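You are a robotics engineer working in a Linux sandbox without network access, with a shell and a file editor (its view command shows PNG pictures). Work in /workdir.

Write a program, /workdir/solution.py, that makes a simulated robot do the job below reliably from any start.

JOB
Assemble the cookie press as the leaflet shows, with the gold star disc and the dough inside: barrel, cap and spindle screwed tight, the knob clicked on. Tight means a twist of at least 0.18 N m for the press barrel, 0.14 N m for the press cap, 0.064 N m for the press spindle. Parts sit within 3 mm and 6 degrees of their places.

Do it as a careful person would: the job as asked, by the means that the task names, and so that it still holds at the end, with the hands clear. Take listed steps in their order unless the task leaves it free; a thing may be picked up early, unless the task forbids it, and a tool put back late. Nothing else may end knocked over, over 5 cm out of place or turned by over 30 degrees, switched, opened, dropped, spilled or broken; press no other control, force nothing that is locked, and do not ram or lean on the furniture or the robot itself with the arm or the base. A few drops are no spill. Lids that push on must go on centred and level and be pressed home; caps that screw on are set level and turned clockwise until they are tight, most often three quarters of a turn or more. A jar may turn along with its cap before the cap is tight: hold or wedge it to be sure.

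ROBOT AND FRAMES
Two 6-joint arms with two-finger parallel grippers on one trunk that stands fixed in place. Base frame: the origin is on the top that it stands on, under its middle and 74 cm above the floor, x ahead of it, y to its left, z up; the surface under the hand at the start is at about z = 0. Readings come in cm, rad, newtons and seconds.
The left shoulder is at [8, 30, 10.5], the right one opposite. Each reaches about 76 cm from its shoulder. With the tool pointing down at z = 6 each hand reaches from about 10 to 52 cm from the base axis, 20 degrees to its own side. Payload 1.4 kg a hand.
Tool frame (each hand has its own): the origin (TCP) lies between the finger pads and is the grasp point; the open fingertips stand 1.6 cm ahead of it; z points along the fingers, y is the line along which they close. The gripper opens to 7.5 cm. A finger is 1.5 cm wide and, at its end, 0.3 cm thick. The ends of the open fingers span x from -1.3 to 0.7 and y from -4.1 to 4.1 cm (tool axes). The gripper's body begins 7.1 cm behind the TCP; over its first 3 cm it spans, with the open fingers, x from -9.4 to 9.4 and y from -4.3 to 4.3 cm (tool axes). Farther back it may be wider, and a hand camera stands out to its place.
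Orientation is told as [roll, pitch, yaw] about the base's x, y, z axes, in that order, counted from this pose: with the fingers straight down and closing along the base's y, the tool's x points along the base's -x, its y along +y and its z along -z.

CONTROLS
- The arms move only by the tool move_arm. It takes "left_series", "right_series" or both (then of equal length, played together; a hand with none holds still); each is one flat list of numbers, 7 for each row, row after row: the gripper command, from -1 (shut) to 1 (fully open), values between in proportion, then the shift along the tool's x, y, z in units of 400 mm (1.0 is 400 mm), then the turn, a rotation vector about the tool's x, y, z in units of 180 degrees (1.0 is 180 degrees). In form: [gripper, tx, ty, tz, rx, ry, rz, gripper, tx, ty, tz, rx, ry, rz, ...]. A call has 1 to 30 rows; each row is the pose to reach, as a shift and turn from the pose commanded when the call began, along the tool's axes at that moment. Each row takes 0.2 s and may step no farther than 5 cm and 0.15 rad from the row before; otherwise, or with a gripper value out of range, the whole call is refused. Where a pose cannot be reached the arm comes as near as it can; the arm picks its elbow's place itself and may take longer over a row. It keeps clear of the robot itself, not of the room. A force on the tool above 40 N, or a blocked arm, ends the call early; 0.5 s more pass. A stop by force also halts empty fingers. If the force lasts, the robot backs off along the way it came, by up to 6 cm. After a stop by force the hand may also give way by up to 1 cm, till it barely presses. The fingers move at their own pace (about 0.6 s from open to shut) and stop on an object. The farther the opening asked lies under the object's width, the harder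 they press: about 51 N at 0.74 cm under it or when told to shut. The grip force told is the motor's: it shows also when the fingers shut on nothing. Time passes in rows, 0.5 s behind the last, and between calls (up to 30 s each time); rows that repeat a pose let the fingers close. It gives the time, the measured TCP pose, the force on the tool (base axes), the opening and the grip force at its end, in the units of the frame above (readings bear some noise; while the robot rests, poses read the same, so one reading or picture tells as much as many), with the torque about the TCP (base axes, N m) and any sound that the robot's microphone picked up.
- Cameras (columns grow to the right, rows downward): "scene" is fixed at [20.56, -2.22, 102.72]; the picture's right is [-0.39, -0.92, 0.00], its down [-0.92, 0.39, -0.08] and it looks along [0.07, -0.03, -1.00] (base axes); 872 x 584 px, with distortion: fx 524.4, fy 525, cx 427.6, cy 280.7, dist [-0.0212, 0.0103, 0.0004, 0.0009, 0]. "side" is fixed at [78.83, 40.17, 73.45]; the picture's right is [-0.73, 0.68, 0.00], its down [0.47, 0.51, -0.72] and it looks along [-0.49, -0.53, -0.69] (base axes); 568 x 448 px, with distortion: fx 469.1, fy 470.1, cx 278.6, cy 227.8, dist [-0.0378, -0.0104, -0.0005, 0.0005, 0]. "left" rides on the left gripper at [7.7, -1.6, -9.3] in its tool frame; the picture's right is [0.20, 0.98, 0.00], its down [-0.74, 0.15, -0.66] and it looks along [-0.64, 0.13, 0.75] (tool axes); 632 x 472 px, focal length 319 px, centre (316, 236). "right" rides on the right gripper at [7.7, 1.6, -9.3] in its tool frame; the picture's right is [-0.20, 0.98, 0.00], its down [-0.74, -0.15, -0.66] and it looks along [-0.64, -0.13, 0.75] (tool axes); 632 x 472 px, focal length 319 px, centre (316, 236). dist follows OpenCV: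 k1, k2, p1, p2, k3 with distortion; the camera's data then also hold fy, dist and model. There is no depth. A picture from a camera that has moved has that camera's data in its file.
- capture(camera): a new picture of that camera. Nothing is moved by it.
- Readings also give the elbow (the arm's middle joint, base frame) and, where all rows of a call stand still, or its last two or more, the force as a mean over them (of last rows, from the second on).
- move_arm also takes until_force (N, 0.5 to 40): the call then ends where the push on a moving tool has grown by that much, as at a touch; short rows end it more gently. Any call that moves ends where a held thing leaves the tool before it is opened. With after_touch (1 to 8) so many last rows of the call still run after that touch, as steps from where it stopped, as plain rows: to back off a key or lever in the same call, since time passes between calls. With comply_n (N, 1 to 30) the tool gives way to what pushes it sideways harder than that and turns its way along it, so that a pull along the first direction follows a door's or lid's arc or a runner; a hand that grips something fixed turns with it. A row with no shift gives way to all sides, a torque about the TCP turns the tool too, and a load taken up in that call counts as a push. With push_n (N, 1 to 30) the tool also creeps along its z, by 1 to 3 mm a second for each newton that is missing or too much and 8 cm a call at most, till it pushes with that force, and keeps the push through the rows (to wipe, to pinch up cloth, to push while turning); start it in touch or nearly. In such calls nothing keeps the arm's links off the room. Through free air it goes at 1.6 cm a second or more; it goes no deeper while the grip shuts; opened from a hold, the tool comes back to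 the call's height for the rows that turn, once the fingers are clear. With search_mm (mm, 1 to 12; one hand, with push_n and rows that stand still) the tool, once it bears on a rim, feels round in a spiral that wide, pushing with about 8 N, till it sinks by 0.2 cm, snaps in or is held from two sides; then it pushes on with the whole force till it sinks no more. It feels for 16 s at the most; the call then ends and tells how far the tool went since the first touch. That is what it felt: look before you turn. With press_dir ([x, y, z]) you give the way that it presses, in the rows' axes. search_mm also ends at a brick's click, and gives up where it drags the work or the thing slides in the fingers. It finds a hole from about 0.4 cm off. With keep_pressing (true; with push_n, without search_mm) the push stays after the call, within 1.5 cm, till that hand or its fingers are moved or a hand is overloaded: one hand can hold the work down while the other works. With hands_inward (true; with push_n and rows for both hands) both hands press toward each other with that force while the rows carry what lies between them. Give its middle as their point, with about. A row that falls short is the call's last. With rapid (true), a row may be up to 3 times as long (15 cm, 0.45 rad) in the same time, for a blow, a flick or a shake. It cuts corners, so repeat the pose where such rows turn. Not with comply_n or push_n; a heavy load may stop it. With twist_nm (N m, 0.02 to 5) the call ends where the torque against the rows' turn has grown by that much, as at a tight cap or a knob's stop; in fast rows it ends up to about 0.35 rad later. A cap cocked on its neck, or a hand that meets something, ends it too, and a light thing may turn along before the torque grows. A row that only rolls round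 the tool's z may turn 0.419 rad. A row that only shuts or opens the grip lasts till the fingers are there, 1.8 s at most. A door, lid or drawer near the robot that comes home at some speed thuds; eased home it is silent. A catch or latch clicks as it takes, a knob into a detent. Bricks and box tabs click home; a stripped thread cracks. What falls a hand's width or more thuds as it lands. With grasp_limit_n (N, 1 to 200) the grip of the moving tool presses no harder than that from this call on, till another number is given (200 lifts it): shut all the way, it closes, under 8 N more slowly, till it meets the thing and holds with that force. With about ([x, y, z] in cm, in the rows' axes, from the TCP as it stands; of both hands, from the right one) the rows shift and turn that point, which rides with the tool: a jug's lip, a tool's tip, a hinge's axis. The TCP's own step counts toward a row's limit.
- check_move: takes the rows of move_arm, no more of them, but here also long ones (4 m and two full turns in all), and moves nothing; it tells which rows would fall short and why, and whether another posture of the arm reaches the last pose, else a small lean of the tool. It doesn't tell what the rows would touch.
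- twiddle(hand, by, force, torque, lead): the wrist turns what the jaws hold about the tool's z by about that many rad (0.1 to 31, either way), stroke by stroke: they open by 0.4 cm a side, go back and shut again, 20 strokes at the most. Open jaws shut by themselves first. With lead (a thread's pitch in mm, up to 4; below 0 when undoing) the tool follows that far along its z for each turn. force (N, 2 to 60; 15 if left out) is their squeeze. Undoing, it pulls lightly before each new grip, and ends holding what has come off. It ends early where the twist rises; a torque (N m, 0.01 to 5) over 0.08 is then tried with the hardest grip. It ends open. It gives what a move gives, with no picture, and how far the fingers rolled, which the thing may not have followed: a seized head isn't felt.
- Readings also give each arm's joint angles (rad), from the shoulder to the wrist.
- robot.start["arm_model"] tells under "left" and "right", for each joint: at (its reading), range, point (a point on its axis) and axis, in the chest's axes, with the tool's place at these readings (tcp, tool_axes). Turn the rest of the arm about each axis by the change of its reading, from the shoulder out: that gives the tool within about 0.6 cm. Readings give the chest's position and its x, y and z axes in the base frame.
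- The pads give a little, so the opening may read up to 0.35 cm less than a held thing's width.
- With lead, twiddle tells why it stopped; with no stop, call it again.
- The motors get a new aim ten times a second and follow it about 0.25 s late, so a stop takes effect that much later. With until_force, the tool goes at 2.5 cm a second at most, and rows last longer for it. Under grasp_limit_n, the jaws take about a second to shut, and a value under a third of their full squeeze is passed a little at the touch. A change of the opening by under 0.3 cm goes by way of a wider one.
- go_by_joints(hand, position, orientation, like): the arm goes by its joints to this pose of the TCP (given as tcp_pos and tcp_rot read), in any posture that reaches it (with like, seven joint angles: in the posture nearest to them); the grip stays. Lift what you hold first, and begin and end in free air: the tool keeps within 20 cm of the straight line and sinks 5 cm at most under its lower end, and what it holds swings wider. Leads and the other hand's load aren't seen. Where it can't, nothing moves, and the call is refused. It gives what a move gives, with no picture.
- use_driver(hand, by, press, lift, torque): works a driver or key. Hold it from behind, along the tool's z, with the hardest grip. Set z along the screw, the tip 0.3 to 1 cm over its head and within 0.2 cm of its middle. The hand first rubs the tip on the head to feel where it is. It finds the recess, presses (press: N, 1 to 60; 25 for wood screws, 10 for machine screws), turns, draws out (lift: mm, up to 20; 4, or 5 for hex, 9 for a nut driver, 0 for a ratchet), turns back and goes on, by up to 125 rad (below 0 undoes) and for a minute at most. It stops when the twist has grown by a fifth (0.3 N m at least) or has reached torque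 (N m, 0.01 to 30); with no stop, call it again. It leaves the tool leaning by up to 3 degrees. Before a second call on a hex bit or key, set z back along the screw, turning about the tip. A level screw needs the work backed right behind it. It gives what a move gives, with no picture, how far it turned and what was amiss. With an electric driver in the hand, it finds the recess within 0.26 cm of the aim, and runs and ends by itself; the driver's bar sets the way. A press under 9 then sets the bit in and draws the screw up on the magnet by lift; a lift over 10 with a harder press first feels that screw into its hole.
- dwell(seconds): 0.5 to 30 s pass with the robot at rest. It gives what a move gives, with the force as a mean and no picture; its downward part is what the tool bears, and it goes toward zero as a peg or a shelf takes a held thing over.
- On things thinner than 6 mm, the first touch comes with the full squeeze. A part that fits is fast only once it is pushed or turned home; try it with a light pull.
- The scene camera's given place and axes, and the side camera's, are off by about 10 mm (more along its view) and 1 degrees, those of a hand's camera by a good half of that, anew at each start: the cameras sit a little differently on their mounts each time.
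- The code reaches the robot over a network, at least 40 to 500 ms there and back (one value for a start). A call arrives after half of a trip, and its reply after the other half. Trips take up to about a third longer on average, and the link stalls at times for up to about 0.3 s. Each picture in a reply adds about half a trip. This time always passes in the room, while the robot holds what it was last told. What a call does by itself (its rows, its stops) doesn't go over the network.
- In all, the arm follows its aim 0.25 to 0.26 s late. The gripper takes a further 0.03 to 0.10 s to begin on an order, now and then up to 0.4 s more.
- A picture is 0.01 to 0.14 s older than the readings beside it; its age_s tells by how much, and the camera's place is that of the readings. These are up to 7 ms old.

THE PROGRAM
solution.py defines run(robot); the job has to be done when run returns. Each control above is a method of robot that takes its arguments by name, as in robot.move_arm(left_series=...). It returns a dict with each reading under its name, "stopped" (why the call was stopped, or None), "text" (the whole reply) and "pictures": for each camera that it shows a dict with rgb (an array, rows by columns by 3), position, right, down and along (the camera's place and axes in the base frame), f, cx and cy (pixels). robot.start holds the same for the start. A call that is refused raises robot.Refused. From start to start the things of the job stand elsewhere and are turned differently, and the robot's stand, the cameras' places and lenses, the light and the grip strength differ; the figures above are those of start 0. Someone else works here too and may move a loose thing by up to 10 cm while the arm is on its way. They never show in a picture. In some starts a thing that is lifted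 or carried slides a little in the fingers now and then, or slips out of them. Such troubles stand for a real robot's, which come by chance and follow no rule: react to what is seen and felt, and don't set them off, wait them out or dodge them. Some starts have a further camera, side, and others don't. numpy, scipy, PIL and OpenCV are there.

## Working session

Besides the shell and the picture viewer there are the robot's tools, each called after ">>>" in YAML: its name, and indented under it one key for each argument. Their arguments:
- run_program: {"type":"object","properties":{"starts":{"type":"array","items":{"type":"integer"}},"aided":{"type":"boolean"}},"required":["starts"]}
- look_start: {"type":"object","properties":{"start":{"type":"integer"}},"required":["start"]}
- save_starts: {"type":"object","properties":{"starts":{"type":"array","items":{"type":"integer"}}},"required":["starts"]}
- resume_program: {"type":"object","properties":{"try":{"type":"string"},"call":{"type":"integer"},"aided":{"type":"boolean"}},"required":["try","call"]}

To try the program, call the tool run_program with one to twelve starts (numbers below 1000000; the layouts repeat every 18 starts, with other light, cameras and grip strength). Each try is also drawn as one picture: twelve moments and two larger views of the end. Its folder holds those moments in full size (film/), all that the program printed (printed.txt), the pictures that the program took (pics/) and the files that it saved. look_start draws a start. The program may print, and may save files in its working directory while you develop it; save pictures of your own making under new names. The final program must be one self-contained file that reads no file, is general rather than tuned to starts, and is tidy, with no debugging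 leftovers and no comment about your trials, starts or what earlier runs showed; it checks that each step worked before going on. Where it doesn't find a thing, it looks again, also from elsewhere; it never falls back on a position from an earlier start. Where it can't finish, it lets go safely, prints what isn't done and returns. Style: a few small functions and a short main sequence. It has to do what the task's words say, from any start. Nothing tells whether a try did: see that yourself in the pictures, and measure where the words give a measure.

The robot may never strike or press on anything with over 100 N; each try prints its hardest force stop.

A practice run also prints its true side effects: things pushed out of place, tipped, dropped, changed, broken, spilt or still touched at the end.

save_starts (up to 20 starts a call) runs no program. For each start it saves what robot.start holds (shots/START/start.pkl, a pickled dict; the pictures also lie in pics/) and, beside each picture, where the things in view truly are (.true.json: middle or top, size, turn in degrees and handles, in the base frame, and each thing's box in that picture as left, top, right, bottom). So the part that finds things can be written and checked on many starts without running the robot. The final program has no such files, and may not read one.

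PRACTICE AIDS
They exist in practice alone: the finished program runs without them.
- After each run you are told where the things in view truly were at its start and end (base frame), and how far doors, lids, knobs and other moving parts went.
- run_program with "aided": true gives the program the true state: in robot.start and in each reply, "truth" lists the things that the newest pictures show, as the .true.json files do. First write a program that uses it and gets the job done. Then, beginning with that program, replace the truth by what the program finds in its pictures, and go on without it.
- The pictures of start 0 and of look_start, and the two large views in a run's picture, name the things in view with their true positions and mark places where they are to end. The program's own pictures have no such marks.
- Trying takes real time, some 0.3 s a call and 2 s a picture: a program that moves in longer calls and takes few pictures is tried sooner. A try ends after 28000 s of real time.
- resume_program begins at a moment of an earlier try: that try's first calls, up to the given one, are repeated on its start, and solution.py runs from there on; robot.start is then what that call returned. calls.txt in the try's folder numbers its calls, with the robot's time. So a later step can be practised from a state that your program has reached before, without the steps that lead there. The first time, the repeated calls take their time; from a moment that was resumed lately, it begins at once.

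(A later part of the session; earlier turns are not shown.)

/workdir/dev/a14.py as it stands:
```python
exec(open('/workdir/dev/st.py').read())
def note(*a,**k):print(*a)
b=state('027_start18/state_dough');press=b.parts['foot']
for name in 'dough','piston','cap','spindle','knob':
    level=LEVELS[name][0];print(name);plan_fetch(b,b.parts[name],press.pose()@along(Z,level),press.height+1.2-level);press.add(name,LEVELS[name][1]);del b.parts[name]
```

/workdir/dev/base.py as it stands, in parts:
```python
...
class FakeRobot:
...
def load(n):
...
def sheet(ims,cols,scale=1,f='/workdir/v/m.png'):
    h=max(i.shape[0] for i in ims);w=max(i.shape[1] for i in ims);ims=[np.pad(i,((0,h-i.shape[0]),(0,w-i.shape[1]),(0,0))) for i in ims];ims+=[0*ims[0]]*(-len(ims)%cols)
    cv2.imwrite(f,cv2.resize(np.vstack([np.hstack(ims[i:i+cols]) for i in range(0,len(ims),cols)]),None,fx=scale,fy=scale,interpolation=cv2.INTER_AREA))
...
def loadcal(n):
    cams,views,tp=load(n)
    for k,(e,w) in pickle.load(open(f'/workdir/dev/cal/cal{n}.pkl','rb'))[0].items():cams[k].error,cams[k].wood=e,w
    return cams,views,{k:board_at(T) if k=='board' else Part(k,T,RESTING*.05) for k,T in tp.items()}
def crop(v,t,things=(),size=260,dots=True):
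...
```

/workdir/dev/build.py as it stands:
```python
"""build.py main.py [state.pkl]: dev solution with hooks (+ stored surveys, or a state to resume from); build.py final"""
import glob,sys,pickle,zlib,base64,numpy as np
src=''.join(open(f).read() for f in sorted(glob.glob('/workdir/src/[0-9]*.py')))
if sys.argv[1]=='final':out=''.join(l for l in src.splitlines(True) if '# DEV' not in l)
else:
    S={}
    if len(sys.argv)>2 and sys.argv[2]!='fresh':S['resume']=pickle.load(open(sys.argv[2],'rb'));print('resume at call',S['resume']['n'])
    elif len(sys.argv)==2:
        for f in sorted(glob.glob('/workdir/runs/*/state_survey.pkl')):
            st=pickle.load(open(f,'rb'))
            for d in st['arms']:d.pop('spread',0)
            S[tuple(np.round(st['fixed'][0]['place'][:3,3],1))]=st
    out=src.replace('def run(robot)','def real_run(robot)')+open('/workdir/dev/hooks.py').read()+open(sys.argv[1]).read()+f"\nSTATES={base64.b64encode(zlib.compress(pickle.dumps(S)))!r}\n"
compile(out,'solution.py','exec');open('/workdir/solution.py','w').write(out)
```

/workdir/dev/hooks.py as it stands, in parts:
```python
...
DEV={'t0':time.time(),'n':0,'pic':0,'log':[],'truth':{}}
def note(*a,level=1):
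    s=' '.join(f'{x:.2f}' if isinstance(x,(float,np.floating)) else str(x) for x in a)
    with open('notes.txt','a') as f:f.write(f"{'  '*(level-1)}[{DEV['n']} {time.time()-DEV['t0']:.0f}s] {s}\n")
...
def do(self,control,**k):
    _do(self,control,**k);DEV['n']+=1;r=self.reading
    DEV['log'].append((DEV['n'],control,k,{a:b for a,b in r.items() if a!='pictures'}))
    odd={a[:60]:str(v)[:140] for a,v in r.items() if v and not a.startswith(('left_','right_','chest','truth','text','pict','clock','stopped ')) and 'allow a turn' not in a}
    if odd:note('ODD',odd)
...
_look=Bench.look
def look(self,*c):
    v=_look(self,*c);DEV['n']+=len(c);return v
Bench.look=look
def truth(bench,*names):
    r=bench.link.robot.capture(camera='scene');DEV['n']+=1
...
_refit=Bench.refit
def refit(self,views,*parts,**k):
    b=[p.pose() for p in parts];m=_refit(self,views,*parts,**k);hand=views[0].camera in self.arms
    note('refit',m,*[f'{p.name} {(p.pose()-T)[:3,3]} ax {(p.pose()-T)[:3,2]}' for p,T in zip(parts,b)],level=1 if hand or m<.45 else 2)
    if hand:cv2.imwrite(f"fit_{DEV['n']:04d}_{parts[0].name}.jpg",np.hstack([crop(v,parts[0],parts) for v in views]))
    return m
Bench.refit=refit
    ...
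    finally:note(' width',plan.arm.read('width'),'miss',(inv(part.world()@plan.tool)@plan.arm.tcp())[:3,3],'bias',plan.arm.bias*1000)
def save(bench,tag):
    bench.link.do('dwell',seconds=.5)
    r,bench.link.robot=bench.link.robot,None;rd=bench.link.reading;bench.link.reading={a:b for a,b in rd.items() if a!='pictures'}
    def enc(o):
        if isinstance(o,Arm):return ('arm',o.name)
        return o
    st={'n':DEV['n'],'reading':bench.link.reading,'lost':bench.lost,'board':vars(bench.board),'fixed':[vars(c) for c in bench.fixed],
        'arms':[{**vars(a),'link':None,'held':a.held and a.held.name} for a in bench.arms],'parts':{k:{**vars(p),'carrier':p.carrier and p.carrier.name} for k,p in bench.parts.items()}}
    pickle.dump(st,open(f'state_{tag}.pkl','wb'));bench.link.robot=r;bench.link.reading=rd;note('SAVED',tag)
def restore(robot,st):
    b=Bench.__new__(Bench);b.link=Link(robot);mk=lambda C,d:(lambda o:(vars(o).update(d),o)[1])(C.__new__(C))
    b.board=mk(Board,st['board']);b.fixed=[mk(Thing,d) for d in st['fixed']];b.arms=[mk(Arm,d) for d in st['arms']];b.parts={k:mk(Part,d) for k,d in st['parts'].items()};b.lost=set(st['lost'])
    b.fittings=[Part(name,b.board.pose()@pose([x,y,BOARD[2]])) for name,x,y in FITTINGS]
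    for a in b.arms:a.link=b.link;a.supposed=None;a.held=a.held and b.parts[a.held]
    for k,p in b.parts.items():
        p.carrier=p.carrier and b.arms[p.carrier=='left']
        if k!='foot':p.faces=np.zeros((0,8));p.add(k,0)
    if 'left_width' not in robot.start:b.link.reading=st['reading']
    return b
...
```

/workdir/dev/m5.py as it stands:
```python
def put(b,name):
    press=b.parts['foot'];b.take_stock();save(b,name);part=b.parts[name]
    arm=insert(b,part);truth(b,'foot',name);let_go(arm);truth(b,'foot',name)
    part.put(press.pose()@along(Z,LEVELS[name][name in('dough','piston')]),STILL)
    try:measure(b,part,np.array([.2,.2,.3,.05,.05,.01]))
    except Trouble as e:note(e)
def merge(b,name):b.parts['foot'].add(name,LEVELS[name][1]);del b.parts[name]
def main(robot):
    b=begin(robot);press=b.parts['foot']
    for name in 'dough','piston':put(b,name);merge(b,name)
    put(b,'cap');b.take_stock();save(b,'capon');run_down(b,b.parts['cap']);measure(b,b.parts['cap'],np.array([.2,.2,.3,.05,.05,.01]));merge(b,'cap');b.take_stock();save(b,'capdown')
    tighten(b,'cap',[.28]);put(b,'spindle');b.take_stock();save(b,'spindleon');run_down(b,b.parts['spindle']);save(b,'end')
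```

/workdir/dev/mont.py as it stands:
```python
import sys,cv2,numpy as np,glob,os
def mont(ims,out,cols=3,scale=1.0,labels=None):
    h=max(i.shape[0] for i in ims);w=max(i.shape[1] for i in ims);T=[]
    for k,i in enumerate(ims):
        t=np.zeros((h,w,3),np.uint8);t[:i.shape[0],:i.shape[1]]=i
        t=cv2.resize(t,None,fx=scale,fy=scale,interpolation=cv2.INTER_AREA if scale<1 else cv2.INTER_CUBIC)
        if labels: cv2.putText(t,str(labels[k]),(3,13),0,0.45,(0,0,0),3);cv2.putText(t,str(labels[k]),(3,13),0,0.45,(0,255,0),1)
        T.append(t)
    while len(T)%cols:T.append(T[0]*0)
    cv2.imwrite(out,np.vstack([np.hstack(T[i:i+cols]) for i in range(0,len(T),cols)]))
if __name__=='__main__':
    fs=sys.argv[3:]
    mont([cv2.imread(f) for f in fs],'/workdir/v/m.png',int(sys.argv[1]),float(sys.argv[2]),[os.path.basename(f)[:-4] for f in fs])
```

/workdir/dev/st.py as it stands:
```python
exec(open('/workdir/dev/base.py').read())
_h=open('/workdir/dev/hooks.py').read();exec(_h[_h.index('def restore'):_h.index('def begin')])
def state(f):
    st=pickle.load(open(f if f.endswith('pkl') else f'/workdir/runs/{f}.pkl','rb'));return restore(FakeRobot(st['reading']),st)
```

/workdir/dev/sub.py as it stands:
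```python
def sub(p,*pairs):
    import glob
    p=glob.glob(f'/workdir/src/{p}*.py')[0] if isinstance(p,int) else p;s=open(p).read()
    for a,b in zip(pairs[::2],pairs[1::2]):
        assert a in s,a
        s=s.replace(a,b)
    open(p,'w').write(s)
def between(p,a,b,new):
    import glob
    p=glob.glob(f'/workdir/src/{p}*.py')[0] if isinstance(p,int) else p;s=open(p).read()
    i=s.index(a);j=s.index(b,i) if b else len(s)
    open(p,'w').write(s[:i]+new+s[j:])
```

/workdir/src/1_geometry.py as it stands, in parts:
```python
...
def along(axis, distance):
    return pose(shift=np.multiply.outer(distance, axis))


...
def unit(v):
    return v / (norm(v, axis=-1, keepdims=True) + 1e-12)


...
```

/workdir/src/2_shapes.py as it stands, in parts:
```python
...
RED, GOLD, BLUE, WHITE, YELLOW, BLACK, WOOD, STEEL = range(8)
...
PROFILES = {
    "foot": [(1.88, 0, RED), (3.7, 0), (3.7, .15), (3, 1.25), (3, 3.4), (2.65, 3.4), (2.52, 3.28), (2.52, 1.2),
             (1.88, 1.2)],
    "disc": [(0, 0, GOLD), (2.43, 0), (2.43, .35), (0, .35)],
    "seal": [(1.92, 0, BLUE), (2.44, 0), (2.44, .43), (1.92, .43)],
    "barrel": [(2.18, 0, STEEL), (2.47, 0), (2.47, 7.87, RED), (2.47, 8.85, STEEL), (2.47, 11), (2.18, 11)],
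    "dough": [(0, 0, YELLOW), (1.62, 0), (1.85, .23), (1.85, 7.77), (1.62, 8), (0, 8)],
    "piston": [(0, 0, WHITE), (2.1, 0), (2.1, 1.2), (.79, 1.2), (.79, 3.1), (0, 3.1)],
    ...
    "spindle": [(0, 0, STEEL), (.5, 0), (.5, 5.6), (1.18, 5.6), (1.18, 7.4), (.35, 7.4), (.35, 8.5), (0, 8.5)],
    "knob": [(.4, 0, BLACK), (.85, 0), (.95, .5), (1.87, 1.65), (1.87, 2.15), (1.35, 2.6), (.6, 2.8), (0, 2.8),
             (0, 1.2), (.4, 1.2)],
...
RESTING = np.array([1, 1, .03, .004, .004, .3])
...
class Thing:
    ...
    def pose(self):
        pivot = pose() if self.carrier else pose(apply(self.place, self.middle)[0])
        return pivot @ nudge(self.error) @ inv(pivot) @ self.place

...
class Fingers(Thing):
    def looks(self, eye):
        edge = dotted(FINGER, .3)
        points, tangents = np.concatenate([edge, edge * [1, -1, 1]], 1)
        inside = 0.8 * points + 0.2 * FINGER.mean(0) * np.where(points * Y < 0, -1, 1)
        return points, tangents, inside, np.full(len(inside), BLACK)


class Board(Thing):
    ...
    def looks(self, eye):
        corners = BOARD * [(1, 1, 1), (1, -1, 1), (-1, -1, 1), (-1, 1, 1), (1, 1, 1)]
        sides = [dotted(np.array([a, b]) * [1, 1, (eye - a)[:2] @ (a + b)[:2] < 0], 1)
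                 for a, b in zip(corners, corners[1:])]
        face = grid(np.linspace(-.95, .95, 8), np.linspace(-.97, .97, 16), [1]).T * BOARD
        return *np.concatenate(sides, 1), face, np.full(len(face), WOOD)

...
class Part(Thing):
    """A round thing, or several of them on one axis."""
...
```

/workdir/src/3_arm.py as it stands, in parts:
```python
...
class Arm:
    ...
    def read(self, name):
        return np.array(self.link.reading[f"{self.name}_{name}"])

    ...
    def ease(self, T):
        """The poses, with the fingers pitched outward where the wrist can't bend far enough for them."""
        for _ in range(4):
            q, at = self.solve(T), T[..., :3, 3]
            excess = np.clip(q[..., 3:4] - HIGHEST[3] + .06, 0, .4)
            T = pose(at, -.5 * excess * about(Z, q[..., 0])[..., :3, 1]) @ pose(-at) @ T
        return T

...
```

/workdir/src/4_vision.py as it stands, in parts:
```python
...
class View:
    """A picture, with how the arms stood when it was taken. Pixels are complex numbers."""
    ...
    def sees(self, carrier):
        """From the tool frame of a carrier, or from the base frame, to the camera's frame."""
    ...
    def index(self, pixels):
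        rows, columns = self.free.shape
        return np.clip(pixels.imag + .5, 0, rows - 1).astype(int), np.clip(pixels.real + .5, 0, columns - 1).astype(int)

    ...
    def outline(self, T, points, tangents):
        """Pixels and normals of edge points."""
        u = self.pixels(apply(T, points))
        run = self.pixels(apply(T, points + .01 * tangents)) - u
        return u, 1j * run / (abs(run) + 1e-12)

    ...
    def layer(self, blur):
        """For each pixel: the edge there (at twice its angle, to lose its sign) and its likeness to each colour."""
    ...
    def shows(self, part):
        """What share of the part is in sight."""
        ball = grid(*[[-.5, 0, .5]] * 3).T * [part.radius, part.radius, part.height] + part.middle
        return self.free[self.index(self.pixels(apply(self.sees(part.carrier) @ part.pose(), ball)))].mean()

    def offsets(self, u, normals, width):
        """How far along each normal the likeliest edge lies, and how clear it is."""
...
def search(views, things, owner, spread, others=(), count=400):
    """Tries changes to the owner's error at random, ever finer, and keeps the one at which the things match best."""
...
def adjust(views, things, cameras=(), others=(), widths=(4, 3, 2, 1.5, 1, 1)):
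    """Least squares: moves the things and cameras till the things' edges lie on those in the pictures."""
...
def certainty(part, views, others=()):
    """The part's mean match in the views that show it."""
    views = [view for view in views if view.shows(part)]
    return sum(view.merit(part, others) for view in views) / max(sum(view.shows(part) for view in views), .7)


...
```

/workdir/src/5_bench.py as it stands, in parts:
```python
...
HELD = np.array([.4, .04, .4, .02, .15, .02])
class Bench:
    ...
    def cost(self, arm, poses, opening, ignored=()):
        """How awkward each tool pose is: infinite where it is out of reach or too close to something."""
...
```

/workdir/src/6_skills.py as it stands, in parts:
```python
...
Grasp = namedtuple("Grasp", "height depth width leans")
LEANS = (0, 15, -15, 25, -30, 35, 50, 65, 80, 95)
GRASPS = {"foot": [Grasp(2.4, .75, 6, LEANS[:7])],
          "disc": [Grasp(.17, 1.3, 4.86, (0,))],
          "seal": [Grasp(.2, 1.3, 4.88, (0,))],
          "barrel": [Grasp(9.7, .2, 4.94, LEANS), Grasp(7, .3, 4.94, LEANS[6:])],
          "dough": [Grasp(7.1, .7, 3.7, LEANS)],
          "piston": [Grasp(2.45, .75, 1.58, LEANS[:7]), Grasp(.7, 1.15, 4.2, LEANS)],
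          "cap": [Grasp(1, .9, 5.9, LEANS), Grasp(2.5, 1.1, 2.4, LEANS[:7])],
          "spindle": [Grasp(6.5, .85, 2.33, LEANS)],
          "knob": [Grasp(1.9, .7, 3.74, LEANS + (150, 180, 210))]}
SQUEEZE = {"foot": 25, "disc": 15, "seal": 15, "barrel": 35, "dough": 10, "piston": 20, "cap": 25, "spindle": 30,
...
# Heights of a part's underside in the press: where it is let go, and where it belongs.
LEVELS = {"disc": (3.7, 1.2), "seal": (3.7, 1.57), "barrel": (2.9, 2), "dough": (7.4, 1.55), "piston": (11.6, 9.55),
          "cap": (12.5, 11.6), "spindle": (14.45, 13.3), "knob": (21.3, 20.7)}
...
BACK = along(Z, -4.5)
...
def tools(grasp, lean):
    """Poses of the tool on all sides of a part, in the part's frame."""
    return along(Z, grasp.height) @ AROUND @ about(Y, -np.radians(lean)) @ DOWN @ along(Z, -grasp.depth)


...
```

View /workdir/v/m.png

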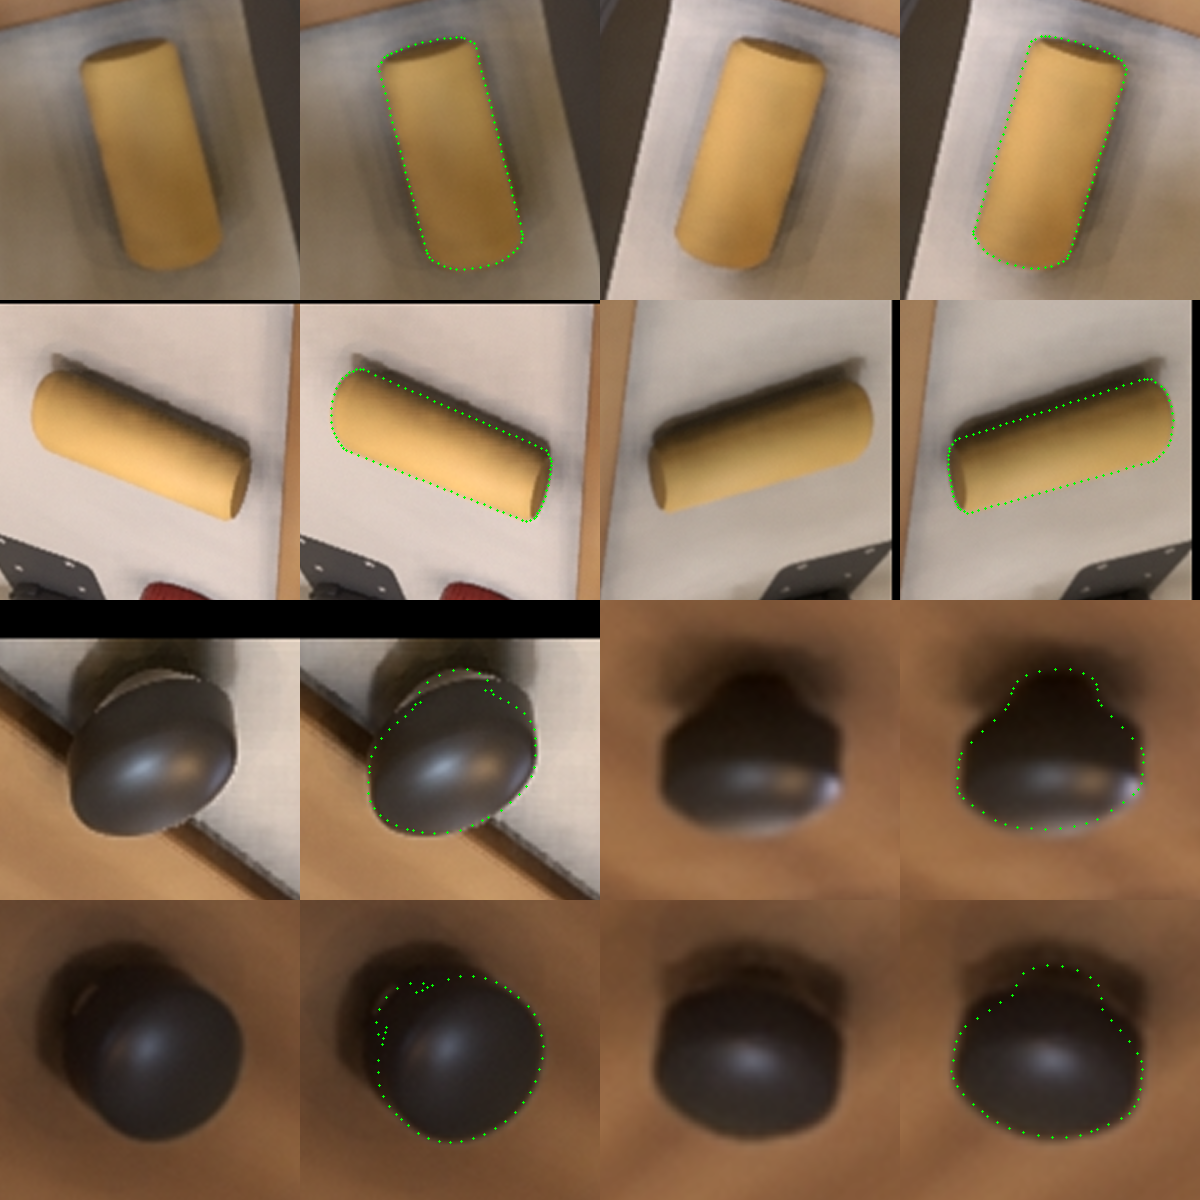

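```bash
cd /workdir && cat > dev/a17.py <<'EOF'
exec(open('/workdir/dev/base.py').read())
ims=[]
for n,k in (23,8),(18,2),(19,2),(21,2),(30,2):
    cams,views,P=loadcal(n);p=P['knob'];p.doubt=RESTING*.3;vs=[v for v in views if v.shows(p)>.99 and isinstance(v.camera,Arm)];adjust(vs,[p],others=list(P.values()))
    key=lambda T:norm(T[:3,3])*(.5+(n!=23)*abs(unit(T[:3,3])@T[:3,2]))
    vs.sort(key=lambda v:key(v.sees(None)@p.pose()))
    ims+=[(255*(crop(v,p,size=280,dots=False)/255)**.55).astype('u1') for v in vs[:k]]
sheet(ims,4)
EOF
python3 dev/a17.py
```

```text
(no output)
```

View /workdir/v/m.png

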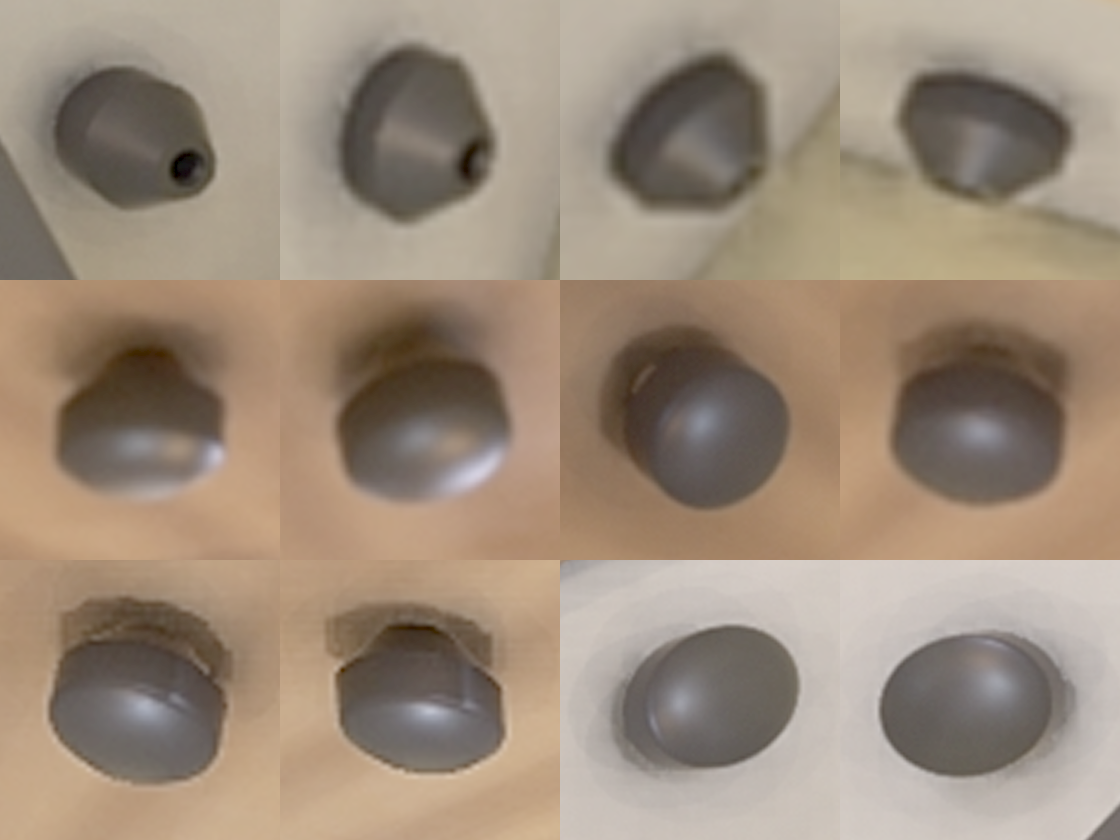

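```bash
cd /workdir && cat > dev/a18.py <<'EOF'
exec(open('/workdir/dev/base.py').read())
name=sys.argv[1]
def prof(p):
    if name=='knob':
        r0,r1,h1,h2,top=p;c=top-h2
        return [(.4,0,BLACK),(r0,0),(r1,h1),(r1,h2+.1*c),(.87*r1,h2+.52*c),(.5*r1,h2+.88*c),(0,top),(0,1.2),(.4,1.2)]
    r0,r1,h1=p;return [(0,0,YELLOW),(r0,0),(r1,h1),(r1,8-h1),(r0,8),(0,8)]
p=np.array([.65,1.8,1.2,2.1,2.8] if name=='knob' else [1.62,1.85,.5]);PROFILES[name]=prof(p)
D=[]
for n in 18,19,21,23,30,31,24,28:
    cams,views,P=loadcal(n);t=P[name];t.doubt=RESTING*.3;vs=[v for v in views if v.shows(t)>.99 and isinstance(v.camera,Arm)];adjust(vs,[t],others=list(P.values()))
    vs.sort(key=lambda v:norm((v.sees(None)@t.pose())[:3,3]));D.append((t.pose(),vs[:7]))
def score(p):
    PROFILES[name]=prof(p);s=[]
    for T,vs in D:
        t=Part(name,T,RESTING*.1)
        for v in vs:v.doubt=np.repeat([.05,.002],3)
        adjust(vs,[t],widths=(2,1.5,1))
        for v in vs:
            u,nn=v.outline(v.sees(None)@t.pose(),*v.looks(t)[:2]);s.append(v.offsets(u,nn,1.)[1].mean())
    return np.mean(s)
best=score(p);print(best)
for step in .08,.04:
    for i in range(len(p)):
        for sg in 1,-1:
            while True:
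                q=p.copy();q[i]+=sg*step*(.5 if i==1 else 1);s=score(q)
                if s<=best:break
                p,best=q,s
    print(p,best,flush=True)
EOF
export OMP_NUM_THREADS=1; time (python3 dev/a18.py knob > /tmp/o1 & python3 dev/a18.py dough >/tmp/o2; wait); cat /tmp/o1 /tmp/o2
```

```text
0.5126644775061496
[0.73 1.88 1.2  2.1  2.88] 0.6477086456264808
[0.69 1.86 1.12 2.1  2.88] 0.674016285210799
0.5833687518066663
[1.62 1.85 0.26] 0.63787785740241
[1.62 1.85 0.26] 0.63787785740241
real	0m18.204s
user	0m29.050s
sys	0m1.033s
```

```bash
cd /workdir && python3 - <<'EOF'
exec(open('dev/sub.py').read())
sub(2,'''(1.85, .23), (1.85, 7.77)''','''(1.85, .3), (1.85, 7.7)''',
'''(.85, 0), (.95, .5), (1.87, 1.65), (1.87, 2.15), (1.35, 2.6), (.6, 2.8), (0, 2.8),''','''(.7, 0), (1.86, 1.12), (1.86, 2.17), (1.62, 2.5), (.93, 2.76), (0, 2.84),''')
sub(6,'''LEANS = (0, 15, -15, 25, -30, 35, 50, 65, 80, 95)''','''LEANS = (0, 15, -15, 25, -30, 35, 50, -50, 65, -65, 80, -80, 95)''',
'Grasp(1.9, .7, 3.74,','Grasp(1.7, .85, 3.72,','"piston": (11.6,','"piston": (11.95,','Grasp(2.45, .75, 1.58','Grasp(2.55, .95, 1.58')
EOF
python3 dev/a14.py | grep -v inf; python3 dev/build.py dev/m5.py runs/027_start18/state_dough.pkl
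```

```text
dough
plan right 0 15 1.6470464980840898
plan right 0 25 1.911582262469114
plan right 0 -30 2.783613948501088
plan right 0 35 2.1788315135353624
plan right 0 50 2.456344377218895
plan right 0 -50 3.0405095749291777
plan right 0 65 2.676962087553013
plan left 0 -30 3.6247796259332064
plan left 0 35 2.1706164820505505
plan left 0 50 2.4341783534610935
plan left 0 -50 2.973593292595015
plan left 0 65 2.670914151139467
piston
plan right 0 0 3.485744626659466
plan right 0 15 1.4375841554338413
plan right 0 -15 2.9073251648858163
plan right 0 25 1.70256777359734
plan right 0 -30 2.086936190455204
plan right 0 35 1.9647255294005121
plan right 0 50 2.29842441331216
plan left 0 -15 2.5577277234270612
plan left 0 25 1.6973363454845796
plan left 0 -30 1.9650909714010538
plan left 0 35 1.9680405932556169
plan left 0 50 2.317143145674871
cap
plan right 0 0 3.839378774473777
plan right 0 15 2.020631891321374
plan right 0 -15 2.578793004285819
plan right 0 -30 2.379740804145278
plan right 1 0 4.422369028833868
plan right 1 15 1.8894990528475548
plan right 1 -15 4.3298570713904185
plan right 1 -30 2.9424234680700208
plan left 0 -30 5.400578337928894
plan left 1 -30 5.4344925567584745
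spindle
plan right 0 -50 4.774165034301668
plan right 0 -65 4.798381139161062
knob
plan right 0 25 3.856919465307043
plan right 0 35 2.879394884458933
plan right 0 50 2.952726118119223
plan left 0 25 3.8100795420416347
plan left 0 -30 3.976162106728452
plan left 0 35 1.4954309394989214
plan left 0 50 1.7920457123672888
resume at call 336
```

```bash
cd /workdir && cat dev/t11.py dev/t12.py; export OMP_NUM_THREADS=1; (for n in 29 30 24; do python3 dev/t12.py $n; done > /tmp/t12.txt 2>&1 &)
```

```text
from base import *
from multiprocessing import Pool
def one(n):
    cams,views,th=loadcal(n);t0=time.time();ref=[inv(v.sees(None)) for v in views];Q=np.array([[.9,.3,0,.2,0,0],[1,.3,0,-.3,0,1.5]]);rt=[cams[s].tcp(Q*cams[s].mirror) for s in('right','left')]
    for c in cams.values():c.error=c.error*0;c.wood=np.array([150,110,75],'f4')
    board=Board();calibrate(views,board);G=th['board'].pose()@inv(board.pose())
    d=np.array([unpose(inv(r)@G@inv(v.sees(None))) for r,v in zip(ref,views)]);t1=time.time()
    o=f"{n} {t1-t0:.0f}s gauge {unpose(G)*[1,1,1,57,57,57]} cam {norm(d[2:,:3],axis=1).max():.2f} {57*norm(d[2:,3:],axis=1).max():.2f} ve {max(norm(v.error/v.doubt) for v in views):.1f} tcp {np.array([norm((G@cams[s].tcp(Q*cams[s].mirror)-r)[:,:3,3],axis=1).max() for s,r in zip(('right','left'),rt)])}"
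    done=[]
    for v in views:v.cover()
    for k in TILTS:
        m,p=find(Part(k),views,board,done,Part(k).perch(),TILTS[k][0]);done.append(p);e=norm(apply(G,p.centre())-th[k].centre());tl=abs(np.arccos(p.pose()[2,2].clip(-1,1))-np.arccos(th[k].pose()[2,2].clip(-1,1)))*57
        if e>.25 or tl>3 or m<.65:o+=f' {k} m{m:.2f} e{e:.2f} t{tl:.0f}'
    print(o,round(time.time()-t1),flush=True)
with Pool(2) as p:p.map(one,STARTS,1)
from base import *
import base
n=int(sys.argv[1]);cams,views,th=loadcal(n);ref=[inv(v.sees(None)) for v in views]
for c in cams.values():c.error=c.error*0;c.wood=np.array([150,110,75],'f4')
board=Board();_a=base.adjust
def adj(vs,things,cameras=(),**k):
    _a(vs,things,cameras,**k)
    if len(cameras)>1:
        G=th['board'].pose()@inv(board.pose());i=len(vs)-1;print(i,unpose(inv(ref[i])@G@inv(vs[i].sees(None)))*[1,1,1,57,57,57],norm(vs[i].error/vs[i].doubt).round(1),[(t.name,(apply(G,t.centre())[0]-th[t.name].centre()).round(1).tolist()) for t in things if isinstance(t,Part) and i in(1,9,17)],np.array([vs[i].merit(t) for t in things[:8]]));adj.things=things
base.adjust=adj;calibrate(views,board);sheet([overlay(v,adj.things) for v in views[:2]],2)
```

>>> resume_program:
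  try: "027_start18"
  call: 336
  aided: true

```text
start 18: the program ran to its end; ended at 693 s after 16 calls; force stops 0; side effects: press dough is still touched; picture: runs/028_start18/film.png
truly, at the start (base frame, cm): press foot ring middle [22.1, -13.2, 1.7], turned -160.0 degrees; star disc middle [30.5, 13.2, 2.8], turned -90.0 degrees; sealing ring middle [38.5, 11.7, 2.8], turned -90.0 degrees; dough roll middle [36.0, -18.3, 5.2], turned 89.0 degrees; press piston middle [47.1, -3.3, 2.8], turned -122.0 degrees; press barrel middle [46.6, 6.0, 6.7], turned -138.0 degrees; press cap middle [47.3, -13.4, 2.7], turned -4.0 degrees; press spindle middle [46.3, -25.1, 2.1], turned -44.0 degrees; press knob middle [32.6, -3.3, 2.6], turned 131.0 degrees; slit disc middle [30.5, 21.2, 2.8], turned -90.0 degrees; cookie press board middle [43.0, -1.8, 2.1], turned -90.0 degrees; leaflet middle [71.0, -4.3, 13.3], turned -91.0 degrees
truly, at the end (base frame, cm): press foot ring middle [15.8, -5.5, 1.7], turned 67.0 degrees; star disc middle [15.6, -5.6, 1.4], turned 22.0 degrees; sealing ring middle [15.8, -5.6, 1.8], turned -152.0 degrees; dough roll middle [35.9, -18.3, 6.7], turned 89.0 degrees; press piston middle [47.1, -3.3, 2.8], turned -122.0 degrees; press barrel middle [15.8, -5.5, 7.5], turned 91.0 degrees; press cap middle [47.3, -13.4, 2.7], turned -4.0 degrees; press spindle middle [46.3, -25.1, 2.1], turned -44.0 degrees; press knob middle [32.6, -3.3, 2.6], turned 131.0 degrees; cookie press board middle [43.0, -1.8, 2.1], turned -90.0 degrees; slit disc middle [30.5, 21.2, 2.8], turned -90.0 degrees; leaflet middle [71.0, -4.3, 13.3], turned -91.0 degrees
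n main
    for name in 'dough','piston':put(b,name);merge(b,name)
                                 ~~~^^^^^^^^
  File "solution.py", line 1329, in put
    arm=insert(b,part);truth(b,'foot',name);let_go(arm);truth(b,'foot',name)
  File "solution.py", line 1131, in insert
    spin = carry_over(bench, arm, target, rise)
  File "solution.py", line 1061, in carry_over
    raise Trouble(f"the {part.name} can't be set there as it is held")
<run_path>.Trouble: the dough can't be set there as it is held

took 198 calls 352
```

```bash
cd /workdir && grep -v '^  \[' runs/028_start18/notes.txt | cut -c1-200 | head -8; python3 dev/mont.py 3 1.3 runs/028_start18/fit_*dough.jpg; cat /tmp/t12.txt | cut -c1-250; python3 - <<'EOF'
exec(open('/workdir/dev/st.py').read())
b=state('027_start18/state_dough');press=b.parts['foot'];part=b.parts['dough'];arm=b.arms[0]
for lean in 15,25:
    tool=tools(GRASPS['dough'][0],lean);target=press.pose()@along(Z,7.4)
    poses=np.array([target@tool,along(Z,6.8)@target@tool,arm.ease(target@tool@BACK)])
    for c in b.cost(arm,poses,4.5,(part,b.arms[1])):print(''.join(str(int(min(x*2,9))) if x<99 else '-' for x in c))
EOF
```

```text
[342 174s] SAVED dough
[342 176s] close_on dough right 1.66 lean 15.00 h 7.10 [ 34.79 -18.21   5.19]
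[346 184s] refit 1.01 dough [-0.06 -0.02  0.03] ax [-0. -0. -0.]
[349 193s]  width 3.66 miss [ 0.06 -0.02 -0.05] bias [-1.85 -1.91 -3.05  0.29 -0.35  0.15]
[352 198s] refit 0.76 dough [-0.39 -0.05  0.59] ax [ 0.11  0.01 -0.02]
[352 198s] Traceback (most recent call last):
  File "solution.py", line 1324, in run
    try:main(robot)
1 [-0.72 -0.62 -1.82 -0.29  0.03 -0.02] 0.0 [('seal', [-0.1, -0.3, 0.0]), ('foot', [-0.8, -0.7, 1.2]), ('cap', [-0.1, -1.1, -0.0]), ('disc', [-0.2, -0.3, -0.0]), ('slit disc', [-0.2, -0.1, -0.0]), ('dough', [0.0, -0.8, 0.0])] [1.41 1.35 0.56 1.41 1.0
2 [-26.59  -7.72  -0.38 -24.12  29.96  -9.64] 0.0 [] [0.9  0.93 0.58 1.07 0.44 1.   0.66 1.34]
3 [-16.64 -31.56  -6.31 -38.43   5.33 -38.01] 0.1 [] [0.63 1.16 0.15 0.65 0.92 0.98 0.85 0.09]
4 [-12.72 -23.48  -3.03 -31.25  25.77 -66.6 ] 1.8 [] [ 0.94  1.23  0.74  1.14  0.77  1.11  0.2  -0.11]
5 [ 45.49  11.08  51.17 -20.18 -95.51  20.81] 1.2 [] [0.8  1.32 0.66 0.66 0.51 1.03 0.14 0.19]
6 [ 11.31  26.54  21.23  53.52 -80.64  71.1 ] 0.6 [] [0.98 1.47 0.81 1.24 0.58 1.18 0.36 1.29]
7 [ 32.46 -12.08   5.41 -48.7  -55.95  89.96] 1.5 [] [0.74 1.13 0.61 0.67 0.4  0.24 0.67 1.2 ]
8 [-8.14  3.55  6.92 -3.   40.86 -1.43] 1.8 [] [0.41 1.37 1.32 0.   1.31 1.32 0.   1.28]
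9 [ 10.15  15.81  23.93   5.27  59.98 -88.71] 2.5 [('seal', [0.1, 0.3, -0.0]), ('foot', [-0.4, 0.3, 1.1]), ('cap', [0.1, -0.1, 0.1]), ('disc', [0.0, 0.3, 0.0]), ('slit disc', [-0.0, 0.4, 0.0]), ('dough', [0.2, 0.1, 0.0])] [0.61 1.42 0.48 0.   1.03 1.
10 [-29.01  17.27  29.58 -47.09  90.83 -78.86] 3.4 [] [0.57 1.31 0.18 0.   1.21 0.7  0.   1.1 ]
11 [ 13.59  10.47   5.45  38.06  68.52 -99.67] 0.8 [] [0.62 0.3  1.13 1.1  0.98 0.   0.82 0.52]
12 [-12.95  -8.59  -1.74   3.07 -39.6  160.38] 3.5 [] [0.67 0.   0.87 1.3  0.   0.   0.97 1.28]
13 [-18.63  21.22  38.73  61.61  14.81  28.06] 4.6 [] [0.54 0.19 0.99 0.84 0.   0.   0.71 1.22]
14 [ 0.31 -0.24 -0.78 -0.13  0.11 -1.17] 2.1 [] [ 0.72  0.86 -0.03  0.69  0.49  0.    0.97  0.53]
15 [ 0.08 -0.62 -0.7  -1.22 -0.15 -0.28] 4.6 [] [ 0.3   0.    0.87  0.38  1.27  1.26  0.09 -0.18]
16 [ -1.28  -7.13  -1.52 -25.87 -41.6  125.13] 2.5 [] [0.44 1.44 0.   0.   1.04 0.27 0.   0.  ]
17 [ -9.24  22.29  41.32  20.21  98.84 -81.5 ] 1.3 [('seal', [0.1, 0.3, -0.0]), ('foot', [-0.2, 0.2, 1.0]), ('cap', [0.2, -0.0, 0.1]), ('disc', [0.0, 0.3, 0.0]), ('slit disc', [0.0, 0.4, 0.0]), ('dough', [0.2, 0.1, 0.0])] [0.49 1.48 0.   0.   0.54 0.
1 [-0.27  0.57  0.71  0.32 -0.02  0.07] 0.0 [('seal', [0.2, -0.4, 0.0]), ('foot', [0.2, -0.2, 0.0]), ('cap', [0.2, -0.2, 0.0]), ('disc', [0.3, -0.4, -0.0]), ('slit disc', [7.1, -17.2, -0.0]), ('knob', [0.3, -0.2, 0.0])] [1.36 1.49 1.07 1.35 0.72 1.08
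2 [ 38.53  -6.74   0.97 -29.3  -31.39  13.08] 0.0 [] [1.06 1.31 1.16 1.16 0.94 0.65 0.52 1.31]
3 [-21.32 -31.55  -3.02 -44.16  13.83 -40.32] 0.4 [] [0.8  1.25 0.55 1.28 1.07 0.91 1.56 1.34]
4 [-18.72 -10.68   0.4  -35.72  28.28 -76.42] 0.0 [] [ 0.95  1.3   1.14  1.24  0.81  0.74  0.23 -0.12]
5 [ 17.47  11.97  22.25  49.26  55.49 -87.94] 0.6 [] [ 0.24  1.44  1.31  0.    0.89  0.99  1.59 -0.22]
6 [ 24.46  20.63  -1.94  17.79 -64.47  48.98] 0.5 [] [ 1.01  1.14  1.24  1.07  0.39  0.57  0.   -0.13]
7 [ 28.35 -13.22   2.79 -49.7  -55.54  88.22] 0.8 [] [0.73 0.95 1.15 1.2  0.11 0.67 0.   0.41]
8 [-14.41   8.99  13.2    4.23  94.71 -47.43] 0.4 [] [0.84 0.49 1.26 1.44 0.   0.93 1.58 1.16]
9 [ 32.     6.33  20.82  22.6  -34.95   7.49] 2.0 [('seal', [-0.0, -0.2, 0.0]), ('foot', [-0.0, -0.2, -0.0]), ('cap', [0.0, -0.2, 0.0]), ('disc', [-0.1, -0.2, -0.0]), ('slit disc', [7.1, -17.0, -0.0]), ('knob', [-0.0, -0.2, 0.0])] [1.05 1.34 1.23 0.8
10 [ -4.16  22.95  20.76  18.23 -56.38  76.44] 0.7 [] [0.68 0.   0.61 1.51 0.   1.07 0.68 0.  ]
11 [ 9.16 13.25  9.65 25.33 -8.35 14.  ] 0.9 [] [0.5  1.41 0.   1.11 1.5  1.08 0.   1.37]
12 [ -8.65 -26.12   1.25   7.77   3.34 158.75] 0.9 [] [0.52 0.   0.84 1.26 0.   0.85 1.54 0.  ]
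13 [-19.45  16.61  25.93  45.73 -57.88  86.5 ] 2.8 [] [0.37 0.54 1.32 1.1  1.28 0.97 0.38 1.21]
14 [  10.9     0.46   49.59   -8.93 -150.3     4.33] 3.3 [] [0.47 0.96 0.37 0.4  0.   0.71 0.   1.03]
15 [ 10.16   2.24   4.53  11.31 -57.52  38.62] 6.2 [] [ 0.7   1.4   0.3   0.    0.86  0.91  0.   -0.01]
16 [ -9.26 -23.31  -1.95 -29.95  18.39 -18.16] 2.3 [] [0.75 0.79 0.49 1.37 0.   0.88 0.28 1.37]
17 [-13.15  19.82  41.31  19.33  99.64 -81.27] 1.1 [('seal', [0.0, -0.0, 0.0]), ('foot', [-0.0, -0.1, 0.0]), ('cap', [0.0, -0.1, 0.0]), ('disc', [-0.0, -0.0, -0.0]), ('slit disc', [7.1, -16.8, -0.0]), ('knob', [-0.0, -0.2, 0.0])] [0.59 0.87 0.02 0.42
1 [ 0.24  0.64  0.09  0.38 -0.14 -0.05] 0.0 [('seal', [-0.0, 0.0, 0.0]), ('disc', [0.0, 0.0, -0.0]), ('slit disc', [0.0, 0.0, -0.0])] [1.24 1.57 0.53 0.4 ]
2 [   5.67   11.55    8.4     4.54   84.82 -131.86] 0.0 [] [0.33 1.37 1.31 0.98 1.2 ]
3 [-13.36  10.42   7.24  39.26 -68.07  98.72] 0.6 [] [0.6  1.45 0.99 0.95 1.22]
4 [-24.57  14.29   4.71 -34.75  68.9  -92.34] 0.9 [] [0.74 0.97 0.28 0.79 1.3 ]
5 [ 30.67   7.53  26.44   1.88 -58.95  18.1 ] 0.0 [] [ 0.69  1.14  0.6   0.6  -0.14  1.36]
6 [   6.66   24.93   60.68   48.13 -128.86   45.89] 0.3 [] [ 0.93  1.33  0.44  0.45 -0.11  1.33]
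7 [ 11.01   9.21   5.99  -5.42 -85.35 131.99] 1.0 [] [ 0.94  1.31  0.59  0.01  1.21 -0.17]
8 [ -23.24   14.39   34.67  -87.63  105.23 -108.53] 1.0 [] [0.65 1.23 0.56 0.2  0.42 1.38]
9 [-12.48   6.22  30.43 -20.48  61.68 -52.18] 1.5 [('seal', [0.1, -0.1, 0.0]), ('disc', [0.0, -0.0, -0.0]), ('slit disc', [0.0, 0.0, -0.0])] [0.72 1.23 0.52 0.81 1.16 1.11]
10 [ -5.01  12.01   8.28   6.11 -86.02 130.96] 0.7 [] [ 0.33  0.82  1.36  1.06 -0.1   1.21]
11 [ 8.83 12.78  8.73 26.22 -7.39 13.99] 0.7 [] [0.53 1.56 0.88 0.27 0.05 1.28]
12 [-12.81 -13.03  -1.33 -26.74   7.39 -13.91] 1.0 [] [0.55 1.16 1.15 0.   0.   1.28]
13 [-30.9   15.88  56.95   1.35 118.54 -32.05] 2.0 [] [0.44 0.84 0.28 0.21 1.13 0.12]
14 [ 0.14  0.19  0.18  0.97 -0.36 -0.14] 2.6 [] [0.48 1.04 0.17 0.   0.93 1.2 ]
15 [-9.05 -3.58 -0.76  2.26 39.21 -1.94] 7.8 [] [0.39 0.34 0.06 0.   0.12 1.18]
16 [ 14.07  -9.22   5.35  14.16  -9.58 -58.09] 2.9 [] [0.28 0.   0.   0.   1.25 0.  ]
17 [-26.52  15.7   42.35  70.04 -17.49  43.61] 3.9 [('seal', [0.1, -0.1, 0.0]), ('disc', [0.0, -0.1, -0.0]), ('slit disc', [0.0, -0.0, -0.0])] [0.27 0.   0.   0.   1.2  0.  ]
------------------85433222222222222-
------------------------85321112348-
------------------66665421000000013-
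-------------------9633222222222222-
-----------------------620000000003-
------------------96665200000000002-
```

View /workdir/v/m.png

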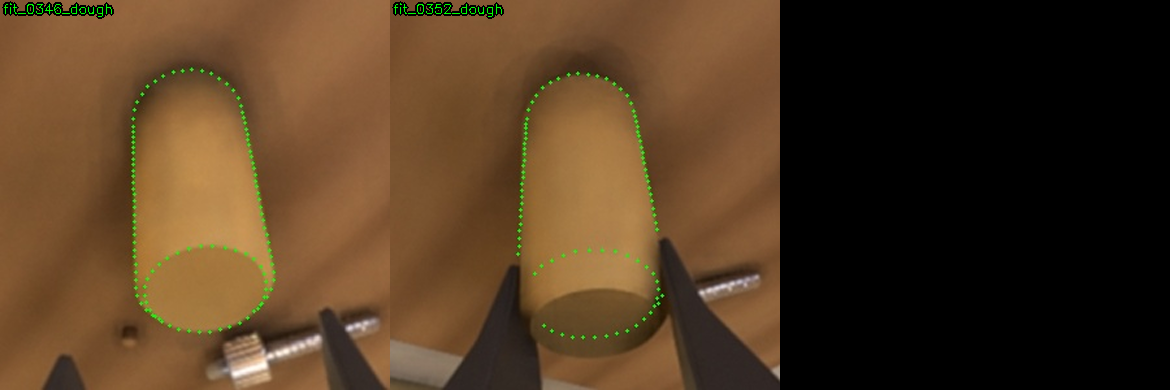

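```bash
cd /workdir && ls runs/028_start18/pics | tail -8; grep -n capture runs/028_start18/calls.txt | tail -4; cat runs/028_start18/pics/$(ls runs/028_start18/pics | grep json | tail -1); du -sh runs; df -h /workdir | tail -1
```

```text
389_scene.json
389_scene.png
390_side.json
390_side.png
395_right.json
395_right.png
401_right.json
401_right.png
340:340 673.7 s capture
341:341 673.9 s capture
346:346 683.0 s capture
352:352 693.3 s capture
{"position": [30.56, -9.14, 17.8], "right": [0.8768, 0.4576, 0.148], "down": [0.1534, -0.5577, 0.8157], "along": [0.4558, -0.6926, -0.5593], "f": 319.1, "cx": 316.0, "cy": 236.0, "age_s": 0.135}998M	runs
/dev/vda        252G  2.5G   79G   4% /
```

```bash
cd /workdir && python3 - <<'EOF'
exec(open('dev/sub.py').read())
H='/workdir/dev/hooks.py'
between(H,'def save(bench,tag):','def restore','''def pv(p):return {**vars(p),'carrier':p.carrier and p.carrier.name}
def dump(bench):
    return {'n':DEV['n'],'reading':{a:b for a,b in bench.link.reading.items() if a!='pictures'},'lost':bench.lost,'board':vars(bench.board),'fixed':[vars(c) for c in bench.fixed],
        'arms':[{**vars(a),'link':None,'held':a.held and a.held.name} for a in bench.arms],'parts':{k:pv(p) for k,p in bench.parts.items()}}
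def dumpviews(views):return [(v.camera.name,{**v.lens,'rgb':cv2.imencode('.png',v.lens['rgb'])[1]},v.reading,v.doubt) for v in views]
def save(bench,tag):
    bench.link.do('dwell',seconds=.5);pickle.dump(dump(bench),open(f'state_{tag}.pkl','wb'));note('SAVED',tag)
''')
sub(H,"v=_look(self,*c);DEV['n']+=len(c);return v","v=_look(self,*c);DEV['n']+=len(c)\n    for x in v:x.reading={a:b for a,b in self.link.reading.items() if a!='pictures'}\n    return v",
"    b=[p.pose() for p in parts];m=_refit(self,views,*parts,**k);hand=views[0].camera in self.arms\n",
"""    hand=views[0].camera in self.arms
    if hand:pickle.dump((dump(self),dumpviews(views),[pv(p) for p in parts],k),open(f"case_{DEV['n']:04d}_{parts[0].name}.pkl",'wb'))
    b=[p.pose() for p in parts];m=_refit(self,views,*parts,**k)
""")
open('dev/st.py','a').write('''def mkviews(b,vs):
    keep=b.link.reading;views=[]
    for c,lens,r,d in vs:
        b.link.reading=r;v=View({**lens,'rgb':cv2.imdecode(lens['rgb'],1)},next(x for x in b.arms+b.fixed if x.name==c),b.arms);v.doubt=d;views.append(v)
    b.link.reading=keep;return views
def case(f):
    st,vs,ps,k=pickle.load(open(f,'rb'));b=restore(FakeRobot(st['reading']),st);parts=[b.parts[p['name']] for p in ps]
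    for p,d in zip(parts,ps):p.put(d['place'],d['doubt'],d['carrier'] and b.arms[d['carrier']=='left']);p.error=d['error']
    return b,mkviews(b,vs),parts,k
''')
EOF
cat > dev/a19.py <<'EOF'
exec(open('/workdir/dev/st.py').read())
import json
b=state('028_start18/state_dough');L=pickle.load(open('/workdir/runs/028_start18/log.pkl','rb'));b.link.reading=L[-1][3];arm=b.arms[0]
p=json.load(open('/workdir/runs/028_start18/pics/401_right.json'));p['rgb']=cv2.imread('/workdir/runs/028_start18/pics/401_right.png')[...,::-1]
v=View(p,arm,b.arms);part=b.parts['dough'];T0=inv(tools(GRASPS['dough'][0],15)[0]);ims=[]
for mode in 0,1,2,2:
    part.put(T0,HELD,arm)
    if mode>1:search([v],[part],part,np.diag(part.doubt),(),150)
    if mode:adjust([v],[part])
    u,nn=v.outline(v.sees(arm)@part.pose(),*v.looks(part)[:2]);f=v.free[v.index(u)]>0
    print(mode,part.error,certainty(part,[v]),v.offsets(u[f],nn[f],1.5)[1].mean(),f.mean());ims.append(crop(v,part,size=300))
e=v.layer(0);ims.append(cv2.resize((np.dstack([norm(e[...,-2:],axis=2),e[...,YELLOW],v.free*.5])*255).astype('u1'),(400,300)))
sheet(ims,3)
EOF
python3 dev/a19.py
```

```text
0 [0. 0. 0. 0. 0. 0.] 0.6455294956004602 0.4076830345872622 0.7706422018348624
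1 [-0.2  -0.02  0.07  0.    0.01  0.  ] 0.8752744649818873 0.7777003102667556 0.7614678899082569
2 [ 1.01 -0.02  1.41 -0.   -0.26  0.  ] 0.747515198785901 0.3832308965885861 0.9401709401709402
2 [ 0.69 -0.    0.84  0.   -0.18 -0.  ] 0.7327711545145403 0.4172212567028215 0.8584070796460177
```

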